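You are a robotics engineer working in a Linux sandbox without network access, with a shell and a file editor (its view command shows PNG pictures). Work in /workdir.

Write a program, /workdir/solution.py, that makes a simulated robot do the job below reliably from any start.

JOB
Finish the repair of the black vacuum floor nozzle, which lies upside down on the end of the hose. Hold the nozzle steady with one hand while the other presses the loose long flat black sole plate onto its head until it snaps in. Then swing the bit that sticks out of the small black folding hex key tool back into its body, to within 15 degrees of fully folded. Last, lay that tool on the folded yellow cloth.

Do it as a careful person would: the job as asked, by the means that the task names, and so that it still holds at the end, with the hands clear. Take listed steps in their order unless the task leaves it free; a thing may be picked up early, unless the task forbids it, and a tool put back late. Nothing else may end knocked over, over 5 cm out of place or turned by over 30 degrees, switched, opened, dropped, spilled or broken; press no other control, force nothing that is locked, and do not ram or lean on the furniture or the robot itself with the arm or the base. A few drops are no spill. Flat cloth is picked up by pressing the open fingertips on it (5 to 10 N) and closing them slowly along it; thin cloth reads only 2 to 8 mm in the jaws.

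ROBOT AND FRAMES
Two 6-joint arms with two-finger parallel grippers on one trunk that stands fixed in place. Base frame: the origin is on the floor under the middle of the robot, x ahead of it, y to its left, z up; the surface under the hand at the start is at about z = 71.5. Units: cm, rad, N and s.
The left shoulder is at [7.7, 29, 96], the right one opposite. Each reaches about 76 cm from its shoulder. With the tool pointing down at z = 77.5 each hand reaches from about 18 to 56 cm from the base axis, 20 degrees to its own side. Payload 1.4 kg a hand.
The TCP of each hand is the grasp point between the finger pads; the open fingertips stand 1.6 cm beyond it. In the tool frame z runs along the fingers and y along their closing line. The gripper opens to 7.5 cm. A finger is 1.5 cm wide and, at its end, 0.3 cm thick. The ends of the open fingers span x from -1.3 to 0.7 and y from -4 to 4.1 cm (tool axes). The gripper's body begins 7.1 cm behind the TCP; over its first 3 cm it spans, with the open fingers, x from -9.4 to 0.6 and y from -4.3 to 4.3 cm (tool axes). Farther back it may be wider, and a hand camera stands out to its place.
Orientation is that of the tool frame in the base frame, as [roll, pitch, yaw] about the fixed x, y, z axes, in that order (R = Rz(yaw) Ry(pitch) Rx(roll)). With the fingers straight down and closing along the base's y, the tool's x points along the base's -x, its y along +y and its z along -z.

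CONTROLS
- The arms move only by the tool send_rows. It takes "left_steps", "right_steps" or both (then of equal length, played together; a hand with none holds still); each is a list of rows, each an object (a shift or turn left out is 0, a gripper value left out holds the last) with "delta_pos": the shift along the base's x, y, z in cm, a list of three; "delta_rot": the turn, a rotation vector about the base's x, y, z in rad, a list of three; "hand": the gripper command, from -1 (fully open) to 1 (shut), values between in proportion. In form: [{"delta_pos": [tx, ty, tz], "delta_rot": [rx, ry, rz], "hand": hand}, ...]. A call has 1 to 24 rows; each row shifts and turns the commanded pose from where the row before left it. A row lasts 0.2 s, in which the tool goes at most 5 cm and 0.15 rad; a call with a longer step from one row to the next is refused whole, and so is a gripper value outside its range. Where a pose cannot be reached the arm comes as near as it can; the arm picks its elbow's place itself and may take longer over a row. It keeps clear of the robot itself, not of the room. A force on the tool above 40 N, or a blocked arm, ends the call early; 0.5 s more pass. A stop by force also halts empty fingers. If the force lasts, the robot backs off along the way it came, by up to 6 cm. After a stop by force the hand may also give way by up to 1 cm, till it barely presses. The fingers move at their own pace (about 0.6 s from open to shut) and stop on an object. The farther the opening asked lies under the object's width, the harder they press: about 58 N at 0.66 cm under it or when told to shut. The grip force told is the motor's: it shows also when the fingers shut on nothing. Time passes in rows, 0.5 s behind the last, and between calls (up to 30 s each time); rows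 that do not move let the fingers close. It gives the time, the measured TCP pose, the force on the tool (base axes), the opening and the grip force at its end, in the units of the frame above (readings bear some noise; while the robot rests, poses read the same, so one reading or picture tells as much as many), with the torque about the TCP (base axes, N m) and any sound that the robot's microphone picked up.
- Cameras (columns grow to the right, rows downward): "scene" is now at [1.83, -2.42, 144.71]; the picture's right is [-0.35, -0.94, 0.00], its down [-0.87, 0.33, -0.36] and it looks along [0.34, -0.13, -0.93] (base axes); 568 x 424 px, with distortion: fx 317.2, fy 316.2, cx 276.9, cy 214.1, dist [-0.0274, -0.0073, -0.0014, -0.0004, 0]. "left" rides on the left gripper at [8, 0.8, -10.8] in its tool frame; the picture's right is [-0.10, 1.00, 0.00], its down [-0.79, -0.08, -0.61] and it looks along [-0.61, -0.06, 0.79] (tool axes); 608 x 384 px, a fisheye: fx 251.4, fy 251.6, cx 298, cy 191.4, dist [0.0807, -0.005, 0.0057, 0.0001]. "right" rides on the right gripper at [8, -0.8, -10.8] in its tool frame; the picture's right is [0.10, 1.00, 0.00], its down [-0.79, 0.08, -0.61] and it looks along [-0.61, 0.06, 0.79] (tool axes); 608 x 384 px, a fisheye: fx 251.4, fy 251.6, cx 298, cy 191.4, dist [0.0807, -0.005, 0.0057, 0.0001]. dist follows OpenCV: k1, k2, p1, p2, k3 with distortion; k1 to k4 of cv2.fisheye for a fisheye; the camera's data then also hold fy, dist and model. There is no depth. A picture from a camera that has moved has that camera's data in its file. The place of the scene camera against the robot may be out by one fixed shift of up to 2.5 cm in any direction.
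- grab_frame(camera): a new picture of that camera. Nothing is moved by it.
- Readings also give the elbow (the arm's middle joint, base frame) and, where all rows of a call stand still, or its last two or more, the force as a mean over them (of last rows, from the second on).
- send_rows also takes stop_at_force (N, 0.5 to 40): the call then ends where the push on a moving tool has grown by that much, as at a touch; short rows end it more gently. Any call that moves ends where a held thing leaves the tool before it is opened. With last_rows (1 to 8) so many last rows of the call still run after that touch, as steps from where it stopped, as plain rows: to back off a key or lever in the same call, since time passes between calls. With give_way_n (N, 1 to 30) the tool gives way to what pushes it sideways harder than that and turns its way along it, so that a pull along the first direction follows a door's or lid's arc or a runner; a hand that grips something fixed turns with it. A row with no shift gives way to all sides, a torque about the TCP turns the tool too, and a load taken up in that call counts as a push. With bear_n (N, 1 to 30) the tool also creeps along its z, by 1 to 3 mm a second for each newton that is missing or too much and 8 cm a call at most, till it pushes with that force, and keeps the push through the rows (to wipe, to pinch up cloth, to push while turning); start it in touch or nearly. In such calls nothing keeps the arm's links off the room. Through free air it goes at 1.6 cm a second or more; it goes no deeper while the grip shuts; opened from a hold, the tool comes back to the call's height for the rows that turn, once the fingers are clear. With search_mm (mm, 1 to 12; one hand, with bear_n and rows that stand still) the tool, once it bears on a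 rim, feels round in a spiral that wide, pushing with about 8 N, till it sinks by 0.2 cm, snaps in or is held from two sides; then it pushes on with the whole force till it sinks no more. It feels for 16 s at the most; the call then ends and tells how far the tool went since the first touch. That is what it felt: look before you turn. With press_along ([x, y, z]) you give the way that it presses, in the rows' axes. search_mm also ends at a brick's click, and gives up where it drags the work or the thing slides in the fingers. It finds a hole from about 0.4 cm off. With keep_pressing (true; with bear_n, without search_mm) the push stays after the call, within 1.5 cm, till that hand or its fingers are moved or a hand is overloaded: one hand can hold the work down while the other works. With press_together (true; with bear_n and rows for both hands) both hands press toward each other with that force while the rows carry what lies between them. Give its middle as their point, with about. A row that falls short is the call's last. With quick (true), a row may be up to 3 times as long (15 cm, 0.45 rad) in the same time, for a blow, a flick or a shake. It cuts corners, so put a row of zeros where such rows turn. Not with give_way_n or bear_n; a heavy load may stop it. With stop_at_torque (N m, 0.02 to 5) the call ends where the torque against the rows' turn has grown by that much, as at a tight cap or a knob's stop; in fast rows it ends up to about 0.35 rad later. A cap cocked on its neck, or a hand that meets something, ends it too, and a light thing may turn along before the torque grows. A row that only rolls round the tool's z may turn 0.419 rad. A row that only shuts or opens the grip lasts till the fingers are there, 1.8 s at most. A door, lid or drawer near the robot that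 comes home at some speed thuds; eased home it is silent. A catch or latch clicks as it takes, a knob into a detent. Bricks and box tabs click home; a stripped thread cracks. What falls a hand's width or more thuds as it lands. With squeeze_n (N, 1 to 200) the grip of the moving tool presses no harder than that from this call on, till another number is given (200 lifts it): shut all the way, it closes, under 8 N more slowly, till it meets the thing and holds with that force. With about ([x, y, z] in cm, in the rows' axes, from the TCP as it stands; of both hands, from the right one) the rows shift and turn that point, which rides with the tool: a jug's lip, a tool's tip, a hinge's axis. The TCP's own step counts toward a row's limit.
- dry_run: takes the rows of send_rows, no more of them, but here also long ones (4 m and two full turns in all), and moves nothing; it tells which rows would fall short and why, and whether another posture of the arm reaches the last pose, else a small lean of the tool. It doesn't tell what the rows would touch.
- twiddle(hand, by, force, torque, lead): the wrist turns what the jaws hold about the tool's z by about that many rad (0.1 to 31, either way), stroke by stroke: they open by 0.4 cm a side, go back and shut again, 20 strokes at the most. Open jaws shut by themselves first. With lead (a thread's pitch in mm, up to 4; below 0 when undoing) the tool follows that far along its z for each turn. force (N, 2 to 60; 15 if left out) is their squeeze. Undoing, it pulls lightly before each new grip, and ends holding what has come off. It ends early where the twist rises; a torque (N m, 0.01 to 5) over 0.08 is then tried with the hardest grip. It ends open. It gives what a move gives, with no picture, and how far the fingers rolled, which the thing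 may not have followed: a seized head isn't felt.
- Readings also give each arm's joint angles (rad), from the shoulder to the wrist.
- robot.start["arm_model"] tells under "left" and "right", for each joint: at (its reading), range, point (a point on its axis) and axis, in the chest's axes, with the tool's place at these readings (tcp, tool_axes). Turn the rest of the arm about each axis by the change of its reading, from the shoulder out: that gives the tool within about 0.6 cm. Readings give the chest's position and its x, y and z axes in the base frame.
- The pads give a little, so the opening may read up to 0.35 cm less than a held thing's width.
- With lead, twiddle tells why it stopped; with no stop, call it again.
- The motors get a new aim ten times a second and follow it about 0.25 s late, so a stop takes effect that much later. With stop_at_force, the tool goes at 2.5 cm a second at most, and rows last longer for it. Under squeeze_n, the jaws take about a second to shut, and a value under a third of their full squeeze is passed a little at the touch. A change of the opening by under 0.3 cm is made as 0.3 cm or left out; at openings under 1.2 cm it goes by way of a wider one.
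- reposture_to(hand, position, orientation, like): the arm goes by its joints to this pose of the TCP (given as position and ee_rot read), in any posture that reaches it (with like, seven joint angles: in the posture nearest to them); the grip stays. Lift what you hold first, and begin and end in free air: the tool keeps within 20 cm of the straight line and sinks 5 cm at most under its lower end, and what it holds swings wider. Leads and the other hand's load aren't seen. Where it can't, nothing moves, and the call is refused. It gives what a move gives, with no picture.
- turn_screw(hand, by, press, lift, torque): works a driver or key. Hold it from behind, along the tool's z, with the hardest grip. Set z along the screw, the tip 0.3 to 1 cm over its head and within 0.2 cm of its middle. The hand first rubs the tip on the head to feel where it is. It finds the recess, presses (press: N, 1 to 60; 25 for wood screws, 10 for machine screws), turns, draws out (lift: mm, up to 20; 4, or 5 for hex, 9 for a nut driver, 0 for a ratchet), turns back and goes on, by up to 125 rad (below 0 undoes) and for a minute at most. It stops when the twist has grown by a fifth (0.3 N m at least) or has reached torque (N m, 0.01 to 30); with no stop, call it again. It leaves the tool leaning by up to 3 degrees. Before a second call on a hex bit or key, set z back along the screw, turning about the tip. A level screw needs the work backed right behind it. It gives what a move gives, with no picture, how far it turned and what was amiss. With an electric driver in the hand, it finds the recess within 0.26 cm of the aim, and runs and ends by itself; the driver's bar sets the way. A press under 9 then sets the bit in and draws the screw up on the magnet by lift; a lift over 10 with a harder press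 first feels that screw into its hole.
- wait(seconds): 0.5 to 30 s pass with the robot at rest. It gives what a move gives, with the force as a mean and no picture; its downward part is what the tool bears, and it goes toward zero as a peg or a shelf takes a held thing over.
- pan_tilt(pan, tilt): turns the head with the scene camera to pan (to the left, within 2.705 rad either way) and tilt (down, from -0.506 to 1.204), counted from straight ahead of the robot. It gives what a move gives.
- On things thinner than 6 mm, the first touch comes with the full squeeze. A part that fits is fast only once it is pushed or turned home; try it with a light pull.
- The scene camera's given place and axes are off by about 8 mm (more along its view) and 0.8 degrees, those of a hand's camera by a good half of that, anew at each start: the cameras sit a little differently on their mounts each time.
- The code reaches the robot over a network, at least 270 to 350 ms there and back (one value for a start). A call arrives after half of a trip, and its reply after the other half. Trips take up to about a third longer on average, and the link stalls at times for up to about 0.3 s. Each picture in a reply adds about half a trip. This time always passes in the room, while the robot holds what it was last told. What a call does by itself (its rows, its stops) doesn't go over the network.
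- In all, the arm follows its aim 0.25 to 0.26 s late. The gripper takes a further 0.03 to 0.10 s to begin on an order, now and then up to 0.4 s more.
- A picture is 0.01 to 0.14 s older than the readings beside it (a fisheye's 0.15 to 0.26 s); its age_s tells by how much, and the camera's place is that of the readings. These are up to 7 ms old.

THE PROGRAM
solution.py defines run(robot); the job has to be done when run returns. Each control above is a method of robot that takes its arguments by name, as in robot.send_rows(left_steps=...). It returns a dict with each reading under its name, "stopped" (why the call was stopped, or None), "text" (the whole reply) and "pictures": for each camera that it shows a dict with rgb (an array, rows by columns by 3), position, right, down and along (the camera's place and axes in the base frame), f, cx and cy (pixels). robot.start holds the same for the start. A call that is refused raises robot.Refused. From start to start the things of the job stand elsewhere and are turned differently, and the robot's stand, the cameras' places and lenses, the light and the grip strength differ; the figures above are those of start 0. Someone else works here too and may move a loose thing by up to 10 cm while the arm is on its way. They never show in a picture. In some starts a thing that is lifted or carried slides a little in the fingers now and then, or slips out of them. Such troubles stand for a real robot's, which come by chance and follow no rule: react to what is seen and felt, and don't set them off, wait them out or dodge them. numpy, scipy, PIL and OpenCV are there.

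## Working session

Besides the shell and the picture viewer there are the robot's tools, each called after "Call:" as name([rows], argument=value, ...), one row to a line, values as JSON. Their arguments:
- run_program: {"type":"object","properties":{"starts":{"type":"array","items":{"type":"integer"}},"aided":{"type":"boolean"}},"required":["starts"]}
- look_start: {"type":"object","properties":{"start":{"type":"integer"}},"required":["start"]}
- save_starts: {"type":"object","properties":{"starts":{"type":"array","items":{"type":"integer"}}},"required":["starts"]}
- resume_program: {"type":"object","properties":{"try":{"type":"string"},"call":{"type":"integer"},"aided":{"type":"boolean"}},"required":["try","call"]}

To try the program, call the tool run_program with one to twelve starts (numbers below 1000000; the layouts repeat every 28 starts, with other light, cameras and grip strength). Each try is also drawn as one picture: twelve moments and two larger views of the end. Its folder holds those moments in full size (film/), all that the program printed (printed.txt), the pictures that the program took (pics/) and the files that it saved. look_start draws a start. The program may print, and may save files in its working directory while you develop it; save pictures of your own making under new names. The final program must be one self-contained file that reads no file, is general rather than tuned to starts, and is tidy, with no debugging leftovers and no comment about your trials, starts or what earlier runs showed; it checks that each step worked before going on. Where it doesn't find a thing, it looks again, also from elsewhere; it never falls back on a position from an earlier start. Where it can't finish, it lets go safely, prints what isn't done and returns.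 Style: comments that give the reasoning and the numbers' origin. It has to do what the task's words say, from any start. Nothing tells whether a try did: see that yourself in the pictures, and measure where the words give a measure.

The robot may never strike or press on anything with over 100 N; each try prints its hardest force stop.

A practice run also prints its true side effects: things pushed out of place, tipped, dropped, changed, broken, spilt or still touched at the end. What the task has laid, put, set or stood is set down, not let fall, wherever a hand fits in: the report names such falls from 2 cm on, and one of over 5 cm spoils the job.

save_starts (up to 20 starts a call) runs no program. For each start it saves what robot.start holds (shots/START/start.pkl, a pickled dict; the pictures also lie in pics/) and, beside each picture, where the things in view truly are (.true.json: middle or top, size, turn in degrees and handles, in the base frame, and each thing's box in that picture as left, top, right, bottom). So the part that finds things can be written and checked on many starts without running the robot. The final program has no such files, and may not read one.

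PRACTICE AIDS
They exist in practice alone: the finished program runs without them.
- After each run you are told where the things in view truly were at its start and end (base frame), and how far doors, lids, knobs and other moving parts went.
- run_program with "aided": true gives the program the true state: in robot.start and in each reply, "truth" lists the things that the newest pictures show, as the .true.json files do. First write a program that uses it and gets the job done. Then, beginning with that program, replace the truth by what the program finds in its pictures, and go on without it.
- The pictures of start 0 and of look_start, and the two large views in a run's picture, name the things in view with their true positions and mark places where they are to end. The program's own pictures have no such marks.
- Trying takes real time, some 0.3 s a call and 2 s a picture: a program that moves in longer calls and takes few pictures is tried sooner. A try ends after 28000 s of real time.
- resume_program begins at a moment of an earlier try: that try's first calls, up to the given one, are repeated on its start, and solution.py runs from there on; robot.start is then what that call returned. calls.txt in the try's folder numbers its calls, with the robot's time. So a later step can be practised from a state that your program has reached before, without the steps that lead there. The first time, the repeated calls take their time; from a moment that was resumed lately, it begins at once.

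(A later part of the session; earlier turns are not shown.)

```bash
cd /workdir; cat src/80_cloth.py src/90_run.py src/40_vision.py
```

```text
# ---------------------------------------------------------------- step 3: onto the cloth

def on_cloth(hand, cloth, tool, grip):
    """The place for the tool in the middle of the cloth, turned so that the hand points away from its shoulder."""
    for swing in (0, 45, -45, 90, -90):
        heading = hand.outward(cloth.pose.p) + swing - heading_of(grip.R[:, 2])
        place = tool._replace(pose=lying(*cloth.pose.p[:2], TABLE + CLOTH.height + TOOL.height, heading))
        if can_hold(hand, grip, place):
            return place
    raise Trouble("the cloth is out of reach")


def lay_tool(rig):
    """Lay the tool in the middle of the cloth."""
    hand = rig.right
    cloth = survey(hand, CLOTH)
    rough = survey(hand, TOOL, RIGHT_SIDE)
    place, room = rough.pose.p, rig.scan(*AHEAD).room(rough.pose, True)
    for _ in range(5):
        tool, sticks_out, _ = look_at_tool(hand, place, room)
        if sticks_out:
            raise Undone("the bit sticks out again")
        if np.abs(cloth.pose.local(tool.pose.p)[:2]).max() < 3:  # all of it is then on the cloth
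            return
        grip = next((grip for grip in PLAIN_GRIPS if can_hold(hand, grip, tool)), None)
        if grip is None:
            place = drag_clear(hand, tool, room)
            continue
        tool = grasp_tool(hand, tool, grip, room)
        for _ in range(3):  # the cloth may have been moved meanwhile
            goal = on_cloth(hand, cloth, tool, grip)
            carry_tool(hand, goal, grip)
            cloth = sight(hand, hand.look(), CLOTH, cloth.pose, 13)
            note('cloth', cloth, 'cloth')  #D
            if np.linalg.norm((cloth.pose.p - goal.pose.p)[:2]) < 3:
                break
        goal = goal._replace(pose=Pose(np.r_[cloth.pose.p[:2], goal.pose.p[2]], goal.pose.R))
        set_down(hand, goal, grip)
        place = goal.pose.p
    raise Trouble("the hex key tool does not lie on the cloth")

# ---------------------------------------------------------------- the job

def get_ready(rig):
    for arm in (rig.left, rig.right):
        calibrate(arm)


STEPS = [("checking the hands' cameras", get_ready), ("snapping the sole plate in", fit_plate),
         ("folding the bit", fold_bit), ("laying the tool on the cloth", lay_tool)]
MAX_TROUBLES = 10


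def clear_hands(rig):
    """Park both hands. A stop on the way out has backed the hand off, so another go may get through."""
    for arm in (rig.left, rig.right):
        for _ in range(3):
            try:
                park(arm)
                break
            except Trouble as trouble:
                print(f"parking the {arm.side} hand: {trouble}")


def run(robot):
    """Each step begins with clear hands and a fresh look, so after any trouble it can simply begin again."""
    rig = Rig(robot)
    clear_hands(rig)
    done = troubles = 0
    while done < len(STEPS) and troubles < MAX_TROUBLES:
        name, step = STEPS[done]
        try:
            step(rig)
            done += 1
        except Trouble as trouble:
            print(f"{name}: {trouble}")
            troubles += 1
            done -= isinstance(trouble, Undone)
            rig.left.twist = rig.right.twist = np.eye(3)  # a false sighting may be behind the trouble
        clear_hands(rig)
    if done < len(STEPS):
        print("Not done: " + ", ".join(name for name, _ in STEPS[done:]) + ".")
    else:
        print("Done: the sole plate is snapped in, and the folded tool lies on the cloth.")
# ---------------------------------------------------------------- vision

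GOOD_FIT = 0.45  # share of an outline that must lie on edges; true ones give over 0.55, clutter about 0.3
NARROW = 0.8  # a second, narrow search for the tool's edges, as a wide one may latch onto the cloth's dark rim


class Sighting(namedtuple("Sighting", "pose twist score")):
    """Where a thing is, upright, as reckoned from the hand's read position.

    The hand is truly turned by "twist" (a few degrees) from how it reads. Errors
    of the read position go into the pose, and so cancel when the same hand goes there.
    """

    def hand(self, position, orientation):
        """The hand pose to ask for, given in the thing's frame."""
        wanted = self.pose @ Pose(np.asarray(position, float), orientation)
        return Pose(wanted.p, self.twist.T @ wanted.R)


class View:
    """A picture with its camera. The table is red wood, and all parts are black or steel."""

    def __init__(self, picture, shift, hand=None, width=None):
        self.lens = picture
        axes = np.array([picture["right"], picture["down"], picture["along"]], float).T
        self.camera = Pose(picture["position"] + shift, Rotation.from_matrix(axes).as_matrix())
        self.hand = hand or self.camera
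        self.rgb = cv2.GaussianBlur(np.asarray(picture["rgb"], np.float32), (0, 0), 0.7)
        self.free = np.ones(self.rgb.shape[:2], np.float32)  # 0 where the picture tells nothing
        if hand:
            rows, columns = np.indices(self.free.shape)
            self.free[np.hypot(columns - picture["cx"], rows - picture["cy"]) > 290] = 0  # fisheye's rim
            for part in gripper_parts(width):
                self.hide(hand.at(part))
        # Red minus green is near 0 on black, grey and glare alike, and stays up on wood in shadow.
        red, green, blue = self.rgb.transpose(2, 0, 1)
        woody = (red > 1.2 * green) & (green > 0.9 * blue) & (red > 40) & (self.free > 0)
        self.wood_colour = np.median(self.rgb[woody], axis=0) if woody.any() else np.array([130, 75, 60])
        self.wood = np.tanh((red - green) / (0.7 * (self.wood_colour[0] - self.wood_colour[1])))
        self.yellow = np.clip(((green - blue) / (green + blue + 20) - 0.2) / 0.15, 0, 1)  # wood stays under 0.2
        self.ground = np.maximum(self.wood, self.yellow)  # what a part may lie on

    def hide(self, corners, twist=np.eye(3)):
        """Blank out a convex body; the lens bends its edges, so points along them count too."""
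        shares = np.linspace(0, 1, 6)[:, None, None, None]
        points = (shares * corners[:, None] + (1 - shares) * corners[None]).reshape(-1, 3)
        cv2.fillConvexPoly(self.free, cv2.convexHull(self.pixels(points, twist).astype(np.int32)), 0)

    def without(self, shape, sighting):
        """This view with a known thing blanked out, so that it is not taken for another."""
        rest = copy.copy(self)
        rest.free = self.free.copy()
        for part in shape.parts:
            rest.hide(sighting.pose.at(part), sighting.twist)
        return rest

    def eye(self, twist):
        """The camera's true pose if the hand is turned by twist from its reading."""
        return Pose(self.hand.p + twist @ (self.camera.p - self.hand.p), twist @ self.camera.R)

    def pixels(self, points, twist=np.eye(3)):
        x, y, z = np.moveaxis(self.eye(twist).local(points), -1, 0)
        k = self.lens["dist"]
        if self.lens["model"] == "fisheye":
            radius = np.hypot(x, y) + 1e-9
            angle = np.minimum(np.arctan2(radius, z), 1.6)
            scale = angle * np.polyval([k[3], k[2], k[1], k[0], 1], angle ** 2) / radius
            x, y = x * scale, y * scale
        else:
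            x, y = x / np.maximum(z, 1e-3), y / np.maximum(z, 1e-3)
            r2 = np.minimum(x * x + y * y, 3)
            scale = np.polyval([k[4], k[1], k[0], 1], r2)
            x, y = (x * scale + 2 * k[2] * x * y + k[3] * (r2 + 2 * x * x),
                    y * scale + 2 * k[3] * x * y + k[2] * (r2 + 2 * y * y))
        return np.stack([self.lens["f"] * x + self.lens["cx"], self.lens["fy"] * y + self.lens["cy"]], -1)

    @staticmethod
    def sample(image, pixels):
        return cv2.remap(image, pixels.astype(np.float32), None, cv2.INTER_LINEAR)

    def outline(self, parts, twist, spacing):
        """Points on the silhouette of convex parts, and for each a point just outside it.

        Everything lies below the camera, so hulls are taken on a level plane, where edges stay straight.
        """
        eye = self.eye(twist).p

        def flat(points):
            return ((points - eye)[:, :2] / np.maximum(eye[2] - points[:, 2:], 0.2)).astype(np.float32)

        rings = [part[cv2.convexHull(flat(part), returnPoints=False)[:, 0]] for part in parts]
        points, outside, owners = [], [], []
        for owner, ring in enumerate(rings):
            edges = np.roll(ring, -1, axis=0) - ring
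            lengths = np.linalg.norm(edges, axis=1)
            ends = np.cumsum(lengths)
            along = np.arange(spacing / 2, ends[-1], spacing)
            index = np.searchsorted(ends, along)
            on = ring[index] + edges[index] * (1 - (ends[index] - along) / lengths[index])[:, None]
            normal = np.cross(on - eye, edges[index])
            points.append(on)
            outside.append(on + 0.1 * normal / np.linalg.norm(normal, axis=1, keepdims=True))
            owners.append(np.full(len(on), owner))
        points, outside, owners = map(np.concatenate, (points, outside, owners))
        beyond = flat(points + 3 * (outside - points))
        covered = np.zeros(len(points), bool)
        for owner, ring in enumerate(rings):
            corners = flat(ring)
            edges, offsets = np.roll(corners, -1, axis=0) - corners, beyond[:, None] - corners
            sides = edges[:, 0] * offsets[..., 1] - edges[:, 1] * offsets[..., 0]
            covered |= (sides > 0).all(axis=1) & (owners != owner)
        return points[~covered], outside[~covered], owners[~covered]

    def edges(self, pixels, normals, reach):
        """Along each normal: the offset (px) of the best step from thing to table, and its strength."""
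        offsets = np.arange(-reach - 2, reach + 2.1, 0.5)
        lines = pixels[:, None] + offsets[:, None] * normals[:, None]
        values, free = self.sample(self.ground, lines), self.sample(self.free, lines) > 0.99
        steps = (values[:, 6:] + values[:, 5:-1] - values[:, :-6] - values[:, 1:-5]) / 2
        steps *= free[:, 6:] & free[:, :-6]
        offsets = offsets[3:-3]
        best = (steps * (1 - 0.3 * (offsets / reach) ** 2))[:, 1:-1].argmax(axis=1) + 1
        before, peak, after = (steps[np.arange(len(best)), best + k] for k in (-1, 0, 1))
        fine = np.clip(0.25 * (after - before) / np.maximum(2 * peak - before - after, 1e-3), -0.5, 0.5)
        return offsets[best] + fine, peak, free[:, len(offsets) // 2 + 3]

    def fit(self, things, twist, doubt=(3, 3, 3, 1.5, 10), spread=2.0):
        """Pull the silhouettes of things, pairs of shape and pose, onto the picture's edges.

        The unknowns are the hand's twist, one shift in height, and each thing's place and heading.
        doubt tells how far the given values may be off: the twist about the first thing's three axes,
        the height, and that thing's heading. Edges are sought within spread (cm) at first, and 3 px at last.
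        """
        sigma = np.r_[np.radians(doubt[:3]), doubt[3], np.tile([10, 10, 0.3], len(things))]
        sigma[6] = np.radians(doubt[4])
        spacing = max(np.ptp(things[0][0].parts[0][:, 0]) / 50, 0.25)
        thing_of_part = np.array([k for k, (shape, _) in enumerate(things) for _ in shape.parts])
        table = things[0][1].p[2] - things[0][0].height  # they all lie on one table

        def state(x):
            poses = [Pose(np.r_[pose.p[:2] + (dx, dy), table + shape.height + x[3]], turn(spin * UP) @ pose.R)
                     for (shape, pose), (dx, dy, spin) in zip(things, x[4:].reshape(-1, 3))]
            return poses, turn(things[0][1].R @ x[:3]) @ twist

        x = np.zeros(len(sigma))
        scale = self.lens["f"] / np.linalg.norm(things[0][1].p - self.camera.p)  # px a cm
        for reach in np.geomspace(spread * min(scale, 10), 3, 6).round().tolist() + [3]:
            poses, now = state(x)
            parts = [pose.at(part) for (shape, _), pose in zip(things, poses) for part in shape.parts]
            points, outside, part = self.outline(parts, now, spacing)
            owner = thing_of_part[part]
            if len(points) < 10:
                return [Sighting(pose, twist, 0.0) for _, pose in things]
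            pixels = self.pixels(points, now)
            normals = self.pixels(outside, now) - pixels
            normals /= np.linalg.norm(normals, axis=1, keepdims=True) + 1e-9
            offsets, strength, seen = self.edges(pixels, normals, reach)
            targets = pixels + offsets[:, None] * normals
            own = [pose.local(points[owner == k]) for k, pose in enumerate(poses)]
            # Neighbouring points err alike, hence the 0.2. An edge down at the table counts less:
            # there the glossy wall mirrors the wood, and the wood lies in shadow.
            low = (outside - points)[:, 2] < -0.01
            trust = 0.2 * np.clip(strength / 0.4, 0, 1) ** 2 * np.where(low, 0.25, 1)

            def misses(y):
                moved, moved_twist = state(y)
                places = np.vstack([pose.at(its) for pose, its in zip(moved, own)])
                return ((self.pixels(places, moved_twist) - targets) * normals).sum(axis=1)

            for _ in range(3):
                miss = misses(x)
                J = np.transpose([misses(x + 1e-4 * unit) - miss for unit in np.eye(len(x))]) / 1e-4
                weight = trust / (1 + (3 * miss / reach) ** 2)  # far misses fade out
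                x -= np.linalg.solve(J.T @ (weight[:, None] * J) + np.diag(sigma ** -2),
                                     J.T @ (weight * miss) + x / sigma ** 2)
        hits = (np.abs(misses(x)) < np.where(low, 2.5, 1.5)) & (strength > 0.2)
        self.last = (pixels, targets, hits, seen)  #D
        poses, now = state(x)
        return [Sighting(pose, now, hits[owner == k].sum() / max(seen[owner == k].sum(), 0.4 * (owner == k).sum(), 1))
                for k, pose in enumerate(poses)]

    def top_down(self, image, frame, half_size, cell, twist):
        """The picture laid onto a frame's x-y plane (columns along x, rows along y), and the cells' places."""
        xs, ys = (np.arange(-half, half + cell / 2, cell) for half in np.broadcast_to(half_size, 2))
        grid = np.dstack([*np.meshgrid(xs, ys), np.zeros((len(ys), len(xs)))])
        pixels = self.pixels(frame.at(grid), twist)
        return self.sample(image, pixels), self.sample(self.free, pixels), grid

    def candidates(self, shape, centre, radius, twist, headings, count):
        """The poses where the shape's footprint best covers its own colour, with wood all round."""
        if shape is CLOTH:
            colour, around = self.yellow, 1 - self.yellow
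        else:  # black; glare and steel count a little
            colour = np.clip(1 - self.ground, 0, 1) * np.clip(1.9 - self.rgb[..., 1] / self.wood_colour[1], 0.6, 1)
            around = np.clip(self.ground / 0.6, 0, 1)
        cell, size = 0.5, max(np.abs(part[:, :2]).max() for part in shape.parts) * 1.2 + 3
        frame = lying(centre[0], centre[1], TABLE + shape.level, 0)
        maps, free, grid = self.top_down(np.dstack([colour, around]), frame, radius + size, cell, twist)
        maps = maps * free[..., None] + 0.4 * (1 - free[..., None])  # what is hidden speaks neither way
        near = np.linalg.norm(grid, axis=2) <= radius
        middle = int(size / cell)
        found = []
        for heading in headings:
            inside = np.zeros((2 * middle + 1,) * 2, np.uint8)
            for part in shape.parts:
                corners = np.round(16 * ((part @ yawed(heading).T)[:, :2] / cell + middle)).astype(np.int32)
                cv2.fillConvexPoly(inside, cv2.convexHull(corners), 1, shift=4)
            ring = cv2.dilate(inside, np.ones((9, 9))) - cv2.dilate(inside, np.ones((3, 3)))
            own, clear = (cv2.filter2D(maps[..., k], -1, np.float32(mask) / mask.sum())
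                          for k, mask in enumerate((cv2.erode(inside, np.ones((3, 3))), ring)))
            score = near * own * clear ** 2  # squared, as a piece of the hose has half its ring clear
            peaks = np.argwhere((score == cv2.dilate(score, np.ones((13, 13)))) & (score > 0.1))
            found += [(score[r, c], *frame.at(grid[r, c])[:2], heading) for r, c in peaks]
        best = []
        for score, x, y, heading in sorted(found, reverse=True):
            pose = lying(x, y, TABLE + shape.height, heading)
            if len(best) < count and all(np.linalg.norm(pose.p - other.pose.p) > 3 for other in best):
                best.append(Sighting(pose, twist, score))
        return best

    def find(self, shape, guess, radius, twist=np.eye(3), headings=range(0, 180, 5), least=GOOD_FIT, beside=None):
        """The best sighting of a thing at a guessed pose or within radius of it, or None.

        beside is the sole plate's pose in that thing's frame; close by, the two share one outline.
        """
        if shape is CLOTH:  # its colour is like nothing else, and its middle is wanted to a centimetre only
            return next((one for one in self.candidates(shape, guess.p, radius, twist, range(0, 90, 10), 1)
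                         if one.score > 0.25), None)
        # The scene camera sits firmly, but sees the tool so small that its heading is vague at first.
        # A twist about the upright cannot be told from a new thing's heading, and would only drift.
        doubt = (0.1, 0.1, 0.1, 1, 30) if self.hand is self.camera else (3, 3, 0.1, 1.5, 10)
        is_tool = shape.name == TOOL.name
        rough = self.candidates(shape, guess.p, radius, twist, headings, 20 if is_tool else 3)
        poses = [lying(*guess.p[:2], TABLE + shape.height, guess.heading)] + [one.pose for one in rough]
        if is_tool:  # seen from its side it is too plump for the footprint to tell its heading
            poses += [pose @ lying(0, 0, 0, spin) for pose in poses[:7] for spin in range(30, 180, 30)]
        guesses = [[(shape, pose)] for pose in poses]
        guesses += [[(shape, pose), (PLATE, pose @ beside)] for pose in poses if beside]
        found = [self.fit(things, twist, doubt)[0] for things in guesses]
        found += [self.fit(things, twist, doubt, NARROW)[0] for things in guesses[:4] if is_tool]
        close = np.linalg.norm(guess.p - self.camera.p) < 28  # a hand's look from 10 cm up, not a survey
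        found = [one for one in found if one.score > least and (not is_tool or self.mottled(one, close))]
        return max(found, key=lambda one: one.score, default=None)

    def room(self, tool, cloth_counts):
        """A function that gives, for points near the tool, the distance to the nearest other thing.

        The floor is red too, and the table's edge does not show from above. But the hose lies along that
        edge, so only such places count as are within 30 cm of the tool by a way that crosses nothing.
        """
        cell, count = 0.4, 100
        frame = Pose(np.r_[tool.p[:2], TABLE + 1], tool.R)
        # In a warm light white things are reddish too, but by under 0.3 of the wood's share.
        redness = (1 - self.rgb[..., 1] / (self.rgb[..., 0] + 1)) / (1 - self.wood_colour[1] / self.wood_colour[0])
        ground = np.maximum(self.wood * (redness > 0.4), self.yellow)
        maps, _, grid = self.top_down(np.dstack([ground, self.yellow]), frame, cell * count, cell, np.eye(3))
        within = np.uint8((np.abs(grid[..., :2]) < (5.2, 3.2)).all(axis=2))
        bare = within | (cv2.medianBlur(maps[..., 0], 5) > 0.45)  # the median takes out the thin bit
        for k in range(int(26 / cell)):  # crosses and squares in turn make a round spread
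            kernel = cv2.getStructuringElement((cv2.MORPH_CROSS, cv2.MORPH_RECT)[k % 2], (3, 3))
            within = cv2.dilate(within, kernel) & bare
        distance = cell * within * cv2.distanceTransform(bare & ~(cloth_counts & (maps[..., 1] > 0.5)), cv2.DIST_L2, 5)
        return lambda points: self.sample(distance, frame.local(points)[None, :, :2] / cell + count)[0]

    def plate_marks(self, head):
        """The pose in the head's frame of the plate that lies on it, or None.

        Black on black shows no outline, so this goes by the plate's two red strips and its near screw hole.
        """
        cell = 0.05
        face, _, grid = self.top_down(self.rgb, head.pose.shifted(0.9 * UP), (16, 5), cell, head.twist)
        red, green = face[..., 0], face[..., 1]

        def match(image, half_size, pattern, allowed):
            half = np.round(np.array(half_size) / cell).astype(int)
            x, y = np.meshgrid(*(cell * np.arange(-n, n + 1) for n in half))
            scores = cv2.matchTemplate(image, np.float32(pattern(x, y)), cv2.TM_CCOEFF_NORMED)
            places = grid[half[1]:-half[1], half[0]:-half[0], :2]
            best = np.unravel_index((scores * allowed(places)).argmax(), scores.shape)
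            return places[best], scores[best]

        strips, strip_score = match((red - green) / (red + green + 20), (4.5, 2.0),
                                    lambda x, y: (abs(x) < 3.1) & (abs(abs(y) - 1.24) < 0.31), lambda at: 1)
        dull = cv2.morphologyEx(green, cv2.MORPH_OPEN, np.ones((9, 9)))  # off the head, light shows through the hole
        hole, hole_score = match(np.log(dull + 5), (0.6, 0.6), lambda x, y: np.hypot(x, y) > 0.39,
                                 lambda at: (abs(at - strips - (HOLE - STRIPS)) < (0.8, 1.2)).all(axis=2))
        print('   marks', strips, round(strip_score, 2), hole, round(hole_score, 2))  #D
        if min(strip_score, hole_score) > 0.45:
            (along, near_end), middle = hole - HOLE, strips[1] - STRIPS[1]
            return lying(along, middle, 0, heading_of((-HOLE[0], middle - near_end)))
        return None

    def mottled(self, sighting, close):
        """Black with bright steel between, unlike the plug, the brushes, the hose and the steel dish.

        From close by the single keys show too: the fine detail is then over 0.14, on those others 0.1 at most.
        """
        green = self.top_down(self.rgb[..., 1], sighting.pose, (3.8, 1.6), 0.1, sighting.twist)[0]
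        dark, bright = np.percentile(green, [10, 95]) / self.wood_colour[1]
        shade = np.log(green + 5)
        detail = np.abs(shade - cv2.GaussianBlur(shade, (0, 0), 3)).mean()
        self.detail = detail  #D
        return dark < 1.4 and bright > 1.0 and (detail > 0.115 or not close)

    def overturned(self, tool):
        """Whether bright keys show in the tool's middle (a contrast of over 2), where its back is plain (1.1)."""
        green = self.top_down(self.rgb[..., 1], tool.pose.shifted(0.7 * UP), (1.2, 0.9), 0.05, tool.twist)[0]
        dark, bright = np.percentile(green, [35, 95]) + 10
        return bright / dark > 1.7

    def has_slid(self, earlier, grip):
        """Whether the held tool hangs 1 cm or more lower in the fingers than in an earlier view.

        Steel shows best in blue. Only the fine pattern counts, as the light on it changes when the hand turns.
        """
        def pattern(view, sunk):
            frame = view.hand @ grip.inverse() @ lying(0, 0, 0.4 - sunk, 0)
            shade = np.log(view.top_down(view.rgb[..., 2], frame, (4.5, 2.0), 0.1, np.eye(3))[0] + 5)
            return shade - cv2.GaussianBlur(shade, (0, 0), 8)

        before = pattern(earlier, 0)[:, 4:-4]  # shorter, so that it may have shifted lengthwise a little
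        stayed, slid = (max(cv2.matchTemplate(pattern(self, sunk), before, cv2.TM_CCOEFF_NORMED).max()
                            for sunk in depths) for depths in ((0, 0.2, 0.4), np.arange(1, 2.3, 0.2)))
        print('   hold', round(stayed, 2), round(slid, 2))  #D
        return slid > max(stayed + 0.15, 0.3)  # chance matches reach 0.25

    def rod_contrast(self, sighting, start, end):
        """How clearly a thin steel rod shows between two points of a thing's frame, and whether one could show there.

        Steel is grey, and wood and cloth both have more red than blue.
        """
        red, _, blue = self.rgb.transpose(2, 0, 1)
        warmth = (red - blue) / (red + blue + 20) / (
            (self.wood_colour[0] - self.wood_colour[2]) / (self.wood_colour[0] + self.wood_colour[2] + 20))
        line = sighting.pose.at(np.linspace(start, end, 12))
        pixels = self.pixels(line, sighting.twist)
        along = pixels[-1] - pixels[0]
        step = np.array([-along[1], along[0]]) / (np.linalg.norm(along) + 1e-9)
        step *= 0.1 * self.lens["f"] / np.linalg.norm(line.mean(axis=0) - self.eye(sighting.twist).p)  # 1 mm sideways
        strip = pixels[:, None] + np.arange(-12, 13)[:, None] * step
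        values = self.sample(warmth, strip) * self.sample(self.free, strip)
        ridge = np.minimum(values[:, :-10], values[:, 10:]) - values[:, 5:-5]
        return np.median(ridge, axis=0).max(), np.percentile(values, 15) > 0.5
```

```bash
cd /workdir; cat src/10_base.py src/20_arm.py src/30_shapes.py
```

```text
"""Snap the sole plate onto the nozzle, fold the hex key tool, lay it on the cloth.

Lengths are in cm, forces in N, named angles (heading, tilt, lean) in degrees.
"""
import copy
from collections import Counter, namedtuple
from contextlib import suppress

import cv2
import numpy as np
from scipy.spatial.transform import Rotation

TABLE = 71.5  # height of the work top, from the task; contacts are found by touch
UP = np.array([0.0, 0.0, 1.0])


class Trouble(Exception):
    """A step did not turn out as it should; the text says what was seen or felt."""


class Slip(Trouble):
    """What the hand held has slid in its fingers, or left them."""


class Undone(Trouble):
    """The result of the step before has not lasted."""


# ---------------------------------------------------------------- geometry

def turn(vector):
    """Rotation matrix of a rotation vector (rad)."""
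    return Rotation.from_rotvec(vector).as_matrix()


def turn_between(start, end):
    """Rotation vector (rad, base axes) that takes one orientation to another."""
    return Rotation.from_matrix(end @ start.T).as_rotvec()


def yawed(heading):
    return turn(np.radians(heading) * UP)


def heading_of(vector):
    return np.degrees(np.arctan2(vector[1], vector[0]))


def wrapped(angle, period=360.0):
    return (angle + period / 2) % period - period / 2


def pointing(heading, tilt=0.0, lean=0.0):
    """Hand orientation: fingers down, then tilted toward the heading and leant to its left.

    The jaws close across the heading. The camera rides behind the fingers, and
    the gripper's body stands out ahead of them.
    """
    return (yawed(heading) @ turn([np.radians(lean), 0, 0]) @ turn([0, -np.radians(tilt), 0])
            @ np.diag([-1.0, 1.0, -1.0]))


class Pose(namedtuple("Pose", "p R")):
    """A place and an orientation; a @ b is b, given in a's frame, in the outer frame."""

    def __matmul__(self, other):
        return Pose(self.at(other.p), self.R @ other.R)

    def at(self, points):
        return np.asarray(points, float) @ self.R.T + self.p

    def local(self, points):
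        return (np.asarray(points, float) - self.p) @ self.R

    def inverse(self):
        return Pose(-self.p @ self.R, self.R.T)

    def shifted(self, offset):
        return Pose(self.p + offset, self.R)

    @property
    def heading(self):
        return heading_of(self.R[:, 0])


def lying(x, y, z, heading):
    return Pose(np.array([x, y, z], float), yawed(heading))


# ---------------------------------------------------------------- arms

JOINTS = [0, 1, 3, 4, 5, 6]  # the third of the seven readings is a fixed dummy
STIFFNESS = np.array([80.0, 80.0, 80.0, 10.0, 10.0, 10.0])  # N m/rad: motor torque over joint lag
JAW_SPAN = 7.5
MAX_ROWS = 24
MAX_LEAD = 2.0  # more than the joints' sag and friction need; at 2 to 6 N/cm it keeps a blocked hand gentle
REST = {"delta_pos": [0, 0, 0]}


def row_between(start, end, count=1):
    """The row that, played count times, leads from one pose to the other."""
    return {"delta_pos": ((end.p - start.p) / count).tolist(),
            "delta_rot": (turn_between(start.R, end.R) / count).tolist()}


class Arm:
    """One arm. Rows shift the commanded pose ("aim"), which the soft joints trail."""

    def __init__(self, rig, side):
        self.rig, self.side = rig, side
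        model = rig.reading["arm_model"][side]
        chest = np.array(rig.reading["chest position"])
        self.home = np.array(model["at"])[JOINTS]
        self.limits = np.array(model["range"])[JOINTS]
        self.points = np.array(model["point"])[JOINTS] + chest
        axes = np.array(model["axis"])[JOINTS]
        self.axes = axes / np.linalg.norm(axes, axis=1, keepdims=True)
        self.tool = Pose(np.array(model["tcp"]) + chest,
                         Rotation.from_matrix(np.array(model["tool_axes"]).T).as_matrix())
        self.aim = self.pose
        self.twist = np.eye(3)  # how the hand was last seen to be turned from its reading
        self.camera_shift = np.zeros(3)  # in the tool frame: where its camera truly sits against the given place
        self.haven = None  # while the jaws are shut: an aim at which what they hold rests on its support

    def read(self, name):
        return np.array(self.rig.reading[f"{self.side}_{name}"], float)

    @property
    def pose(self):
        return Pose(self.read("position"), Rotation.from_euler("xyz", self.read("ee_rot")).as_matrix())

    @property
    def width(self):
        return float(self.read("width"))

    @property
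    def joints(self):
        return self.read("joint angles")[JOINTS]

    def look(self):
        picture = self.rig.call("grab_frame", camera=self.side)["pictures"][self.side]
        return View(picture, self.pose.R @ self.camera_shift, self.pose, self.width)

    def outward(self, point):
        """Heading from the shoulder's upright axis to a point."""
        return heading_of(point - self.points[0])

    def forward(self, joints):
        """Tool pose at these joint angles, and its Jacobian (m and rad per rad)."""
        frame = Pose(np.zeros(3), np.eye(3))
        points, axes = [], []
        for point, axis, change in zip(self.points, self.axes, joints - self.home):
            points.append(frame.at(point))
            axes.append(frame.R @ axis)
            R = turn(axis * change)
            frame = frame @ Pose(point - R @ point, R)
        pose = frame @ self.tool
        return pose, np.vstack([np.cross(axes, (pose.p - points) / 100).T, np.transpose(axes)])

    def solve(self, pose, joints=None):
        """Joint angles for a pose (damped least squares), or None if it is out of reach."""
        joints = self.home.copy() if joints is None else joints
        weight = np.array([100, 100, 100, 20, 20, 20.0])  # 1 rad counts as 20 cm, the hand's length
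        for _ in range(60):
            now, jacobian = self.forward(joints)
            error = np.r_[pose.p - now.p, 20 * turn_between(now.R, pose.R)]
            if np.linalg.norm(error) < 0.02:
                return joints
            J = jacobian * weight[:, None]
            step = J.T @ np.linalg.solve(J @ J.T + np.eye(6), error)
            joints = np.clip(joints + step * min(1, 0.4 / np.abs(step).max()), *self.limits.T)
        return None

    def reaches(self, *poses):
        """True with room to spare (1.5 cm farther out, 0.05 rad inside each joint's range) and clear of the robot."""
        way = [self.aim]
        for pose in poses:
            joints = self.solve(pose.shifted(1.5 * yawed(self.outward(pose.p))[:, 0]))
            if joints is None or np.abs(joints[:, None] - self.limits).min() < 0.05 or self.solve(pose) is None:
                return False
            way += self.route(way[-1], pose, MAX_ROWS // len(poses))
        return self.may_follow(way[1:])

    def may_follow(self, poses):
        rows = [row_between(*pair) for pair in zip([self.aim] + poses, poses)]
        return "every row is in reach" in self.rig.call("dry_run", **{f"{self.side}_steps": rows})["text"]

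    def route(self, start, end, count=None):
        """Poses from start to end, even in the joints so that each is in reach, and never below both."""
        first, last = self.solve(start, self.joints), self.solve(end)
        if last is None:
            raise Trouble(f"the {self.side} hand cannot reach {np.round(end.p)}")
        first = self.joints if first is None else first
        count = count or int(np.abs(last - first).max() / 0.1) + 1
        way = [self.forward(first + (last - first) * k / count)[0] for k in range(1, count)]
        return [via.shifted(UP * max(0, min(start.p[2], end.p[2]) - via.p[2])) for via in way] + [end]

    def send(self, rows, **options):
        """Play rows; a stop, or a row that falls short, leaves the aim where the hand is."""
        for first in range(0, len(rows), MAX_ROWS):
            part = rows[first:first + MAX_ROWS]
            reply = self.rig.call("send_rows", **{f"{self.side}_steps": part}, **options)
            for row in part:
                self.aim = Pose(self.aim.p + row.get("delta_pos", 0),
                                turn(row.get("delta_rot", np.zeros(3))) @ self.aim.R)
            # Rows that stand still are not cut short, though a hand that bears on something may be told of as such.
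            moving = any("delta_rot" in row for row in part)
            short = [line for line in reply["text"].splitlines() if moving and "out of reach" in line]
            if reply["stopped"] or short:
                self.aim = self.pose
                reason = reply["stopped"] or short[0]
                raise (Slip if "left the tool" in reason else Trouble)(reason)

    def follow(self, poses, step=3.5, rest=1, **options):
        """Move the aim through these poses in straight lines, then rest for some rows."""
        rows = []
        for start, end in zip([self.aim] + poses, poses):
            count = int(max(np.linalg.norm(end.p - start.p) / step,
                            np.linalg.norm(turn_between(start.R, end.R)) / 0.13)) + 1
            rows += [row_between(start, end, count)] * count
        self.send(rows + [REST] * rest, **options)

    def go(self, pose, **options):
        self.follow([pose], **options)

    def travel(self, pose, rest=2):
        """A long move through free air. The rest lets the fisheye's picture, 0.26 s old at most, catch up."""
        self.follow(self.route(self.aim, pose), rest=rest)

    def settle(self, pose, within=0.15):
        """Go to a nearby pose, nudging the aim till the reading, which sag and friction hold off it, is there."""
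        for enough in [within] * 7 + [within + 0.4] * 3:  # joints that stick and slip may not come nearer
            shift, rotation = pose.p - self.pose.p, turn_between(self.pose.R, pose.R)
            if np.linalg.norm(shift) < enough and np.linalg.norm(rotation) < enough / 15:
                return
            lead = self.aim.p + shift - pose.p
            lead *= min(1, MAX_LEAD / (np.linalg.norm(lead) + 1e-9))
            self.go(Pose(pose.p + lead, turn(rotation) @ self.aim.R), step=2)
        if np.linalg.norm(pose.p - self.pose.p) > within + 0.5:
            raise Trouble(f"the {self.side} hand is held {np.linalg.norm(pose.p - self.pose.p):.1f} cm off its goal")

    def poise(self, pose, gap, within=0.2):
        """Stand this far over a pose; gives the aim that would bring the hand right to it."""
        self.settle(pose.shifted(gap * UP), within)
        return self.aim.shifted(-gap * UP)

    def drawn_in(self, pose):
        """The pose, brought toward the shoulder as far as keeps the elbow bent by 0.65 rad.

        A straighter arm reads its own joints' friction as a force great enough to stop it.
        """
        for inward in np.arange(0, 4, 0.5):
            nearer = pose.shifted(-inward * yawed(self.outward(pose.p))[:, 0])
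            joints = self.solve(nearer, self.joints)
            if joints is not None and joints[2] > 0.65:
                return nearer
        return pose

    def rise(self, height):
        """Lift by at least this much. Any push is taken off first, or it would drag the hand sideways."""
        top = self.pose.p[2] + height
        if height > 0.15:
            self.follow([self.pose, self.drawn_in(self.pose.shifted((height + 0.2) * UP))], step=2)
        for _ in range(2):
            if self.pose.p[2] < top - 0.15:
                self.go(self.drawn_in(self.aim.shifted(UP * (top + 0.2 - self.pose.p[2]))), step=2)

    def pressing(self, force, aim):
        """The aim that adds a straight downward push to a given one. Aiming lower alone would push outward too."""
        joints = self.solve(aim, self.joints)
        if joints is not None:
            return self.forward(joints - force * self.forward(joints)[1][2] / STIFFNESS)[0]
        raise Trouble(f"the {self.side} hand is at the end of its reach")

    def retake_aim(self):
        """After bear_n has crept by an untold way, name the pose outright. The hand must be in free air."""
        self.aim = self.pose.shifted(0.5 * UP)
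        self.rig.call("reposture_to", hand=self.side, position=self.aim.p.tolist(),
                      orientation=self.read("ee_rot").tolist(), like=self.read("joint angles").tolist())

    def open(self, width=JAW_SPAN):
        self.haven = None
        self.send([{"hand": 1 - 2 * width / JAW_SPAN}, REST])

    def shut(self, squeeze):
        self.haven = self.aim
        self.send([{"hand": 1}] + [REST] * 5, squeeze_n=squeeze)
        return self.width


class Rig:
    """The robot, its latest readings and its two arms."""

    def __init__(self, robot):
        self.robot, self.reading = robot, dict(robot.start)
        self.left, self.right = Arm(self, "left"), Arm(self, "right")
        self.sounds = ""  # all that the microphone has picked up
        self.misses = Counter()  # for each thing: how often a hand has not found it where it was said to be
        self.scene_shift = np.zeros(3)  # brings the scene camera into agreement with the right hand's

    def call(self, control, **arguments):
        try:
            reply = getattr(self.robot, control)(**arguments)
        except self.robot.Refused as refusal:
            raise Trouble(f"{control} was refused: {refusal}") from refusal
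        self.reading.update(reply)
        self.sounds += str(reply.get("heard") or "")
        return reply

    @property
    def snapped(self):
        """Whether the sole plate was heard to snap in, and not to pop out since."""
        return self.sounds.rfind("snap") > self.sounds.rfind("pop")

    def scan(self, pan, tilt):
        self.call("pan_tilt", pan=pan, tilt=tilt)
        return View(self.call("grab_frame", camera="scene")["pictures"]["scene"], self.scene_shift)


# ---------------------------------------------------------------- shapes
# Each thing is a list of convex parts, given by their corners and measured from
# pictures and grip readings. Its frame has x along its length and z up.

def slab(length, width, z, corner=0.0, middle=(0.0, 0.0)):
    """The corners of a level rectangle, rounded by the given radius."""
    arc = np.radians([0, 45, 90] if corner else [45])
    quarter = [length / 2 - corner, width / 2 - corner] + corner * np.c_[np.cos(arc), np.sin(arc)]
    ring = np.vstack([quarter * signs for signs in ((1, 1), (1, -1), (-1, 1), (-1, -1))]) + middle
    return np.c_[ring, np.full(len(ring), z)]


def rod(start, end, radius):
    """The corners of a level cylinder."""
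    across = yawed(heading_of(np.subtract(end, start)))[:, 1]
    angles = np.linspace(0, 2 * np.pi, 16, endpoint=False)[:, None]
    ring = radius * (np.cos(angles) * across + np.sin(angles) * UP)
    return np.vstack([ring + start, ring + end])


# height: of the frame's origin over the table; level: the height at which its footprint shows best.
Shape = namedtuple("Shape", "name parts height level")

# The nozzle's origin is the middle of the face that takes the plate; the neck leaves toward -y.
NOZZLE = Shape("nozzle", [
    np.vstack([slab(26.2, 6.0, -2.0, 0.3), slab(27.0, 7.36, 0.05, 0.83), slab(25.0, 6.65, 0.35)]),  # head
    np.vstack([slab(7.75, 2.85, z, middle=(0, -5.55)) for z in (-1.6, 1.55)]),  # wheel block
    rod((4.0, -5.8, 0.3), (5.0, -5.8, 0.3), 1.53), rod((-4.0, -5.8, 0.3), (-5.0, -5.8, 0.3), 1.53),
    rod((0, -7.0, -0.6), (0, -11.3, -0.6), 1.95), rod((0, -11.3, -0.6), (-1.5, -16.0, -0.6), 1.95)], 2.6, 2.0)

HEAD = NOZZLE._replace(parts=NOZZLE.parts[:4])  # what shows of it while the other hand holds the neck

# The plate's origin is the middle of its underside, so that it is home at the nozzle's origin.
PLATE = Shape("sole plate", [np.array([(x, y, z) for x in (-13.12, 13.12) for y, z in (
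    (-2.75, 0), (-2.78, 0.93), (2.4, 0.88), (2.73, 0.41), (2.75, 0))])], 0.0, 0.6)
# Marks on its top: a screw hole, and the middle between the two red strips.
HOLE, STRIPS = np.array([-11.75, -0.17]), np.array([-0.1, 1.25])
COVERED_HEAD = HEAD._replace(parts=HEAD.parts + PLATE.parts)

# The hex key tool: two cheeks, tallest in the middle, and the folded keys between; the bit leaves toward +x.
CHEEK = np.array([(x, y, z) for x, half in ((-4.02, 0.75), (-1.4, 1.02), (1.4, 1.02), (4.02, 0.75))
                  for y in (1.45, 1.95) for z in (-half, half)])
TOOL = Shape("hex key tool", [CHEEK, CHEEK * (1, -1, 1),
                              np.vstack([slab(7.4, 3.0, z) for z in (-0.25, 0.25)])], 1.1, 1.3)


def rolled_tool(roll):
    parts = [part @ turn([np.radians(roll), 0, 0]).T for part in TOOL.parts]
    height = -np.vstack(parts)[:, 2].min()
    return Shape(TOOL.name, parts, height, 1.4 * height)


# After a slip it may stand on one cheek, or lean with one cheek on the cloth's edge. With each shape goes
# the share of its outline that must fit: a tool that does not lean reaches 0.73 of the leaning ones.
STANDING = rolled_tool(90)
ASKEW = [(rolled_tool(35), 0.75), (rolled_tool(-35), 0.75), (STANDING, 0.55)]

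CLOTH = Shape("cloth", [slab(15.0, 15.0, 0.0)], 2.0, 2.0)

# The fully open fingers in the tool frame, as far as their outline shows: the pad, and the wedge behind it.
FINGER = np.array([(x, JAW_SPAN / 2 + y, z) for z, back, front, thick in (
    (1.6, -0.1, 0.4, 0.05), (0.3, -1.46, 0.4, 0.43), (-4.5, -4.43, 0.63, 2.09))
    for x, y in ((back, 0), (front, 0), (front, thick))])
FINGERS = Shape("fingers", [part * (1, side, 1) for side in (1, -1) for part in (FINGER[:6], FINGER[3:])], 0.0, 0.0)


def gripper_parts(width):
    """The two fingers and the body, in the tool frame, a little oversize."""
    finger = np.array([(x, width / 2 + y, z) for z, xs, ys in ((1.9, (-0.7, 0.7), (-0.3, 0.5)),
                                                               (-5.5, (-5.0, 0.7), (-0.3, 3.6)))
                       for x in xs for y in ys])
    return [finger, finger * (1, -1, 1), np.vstack([slab(10.2, 9.4, z, middle=(-4.3, 0)) for z in (-6.9, -12)])]
```

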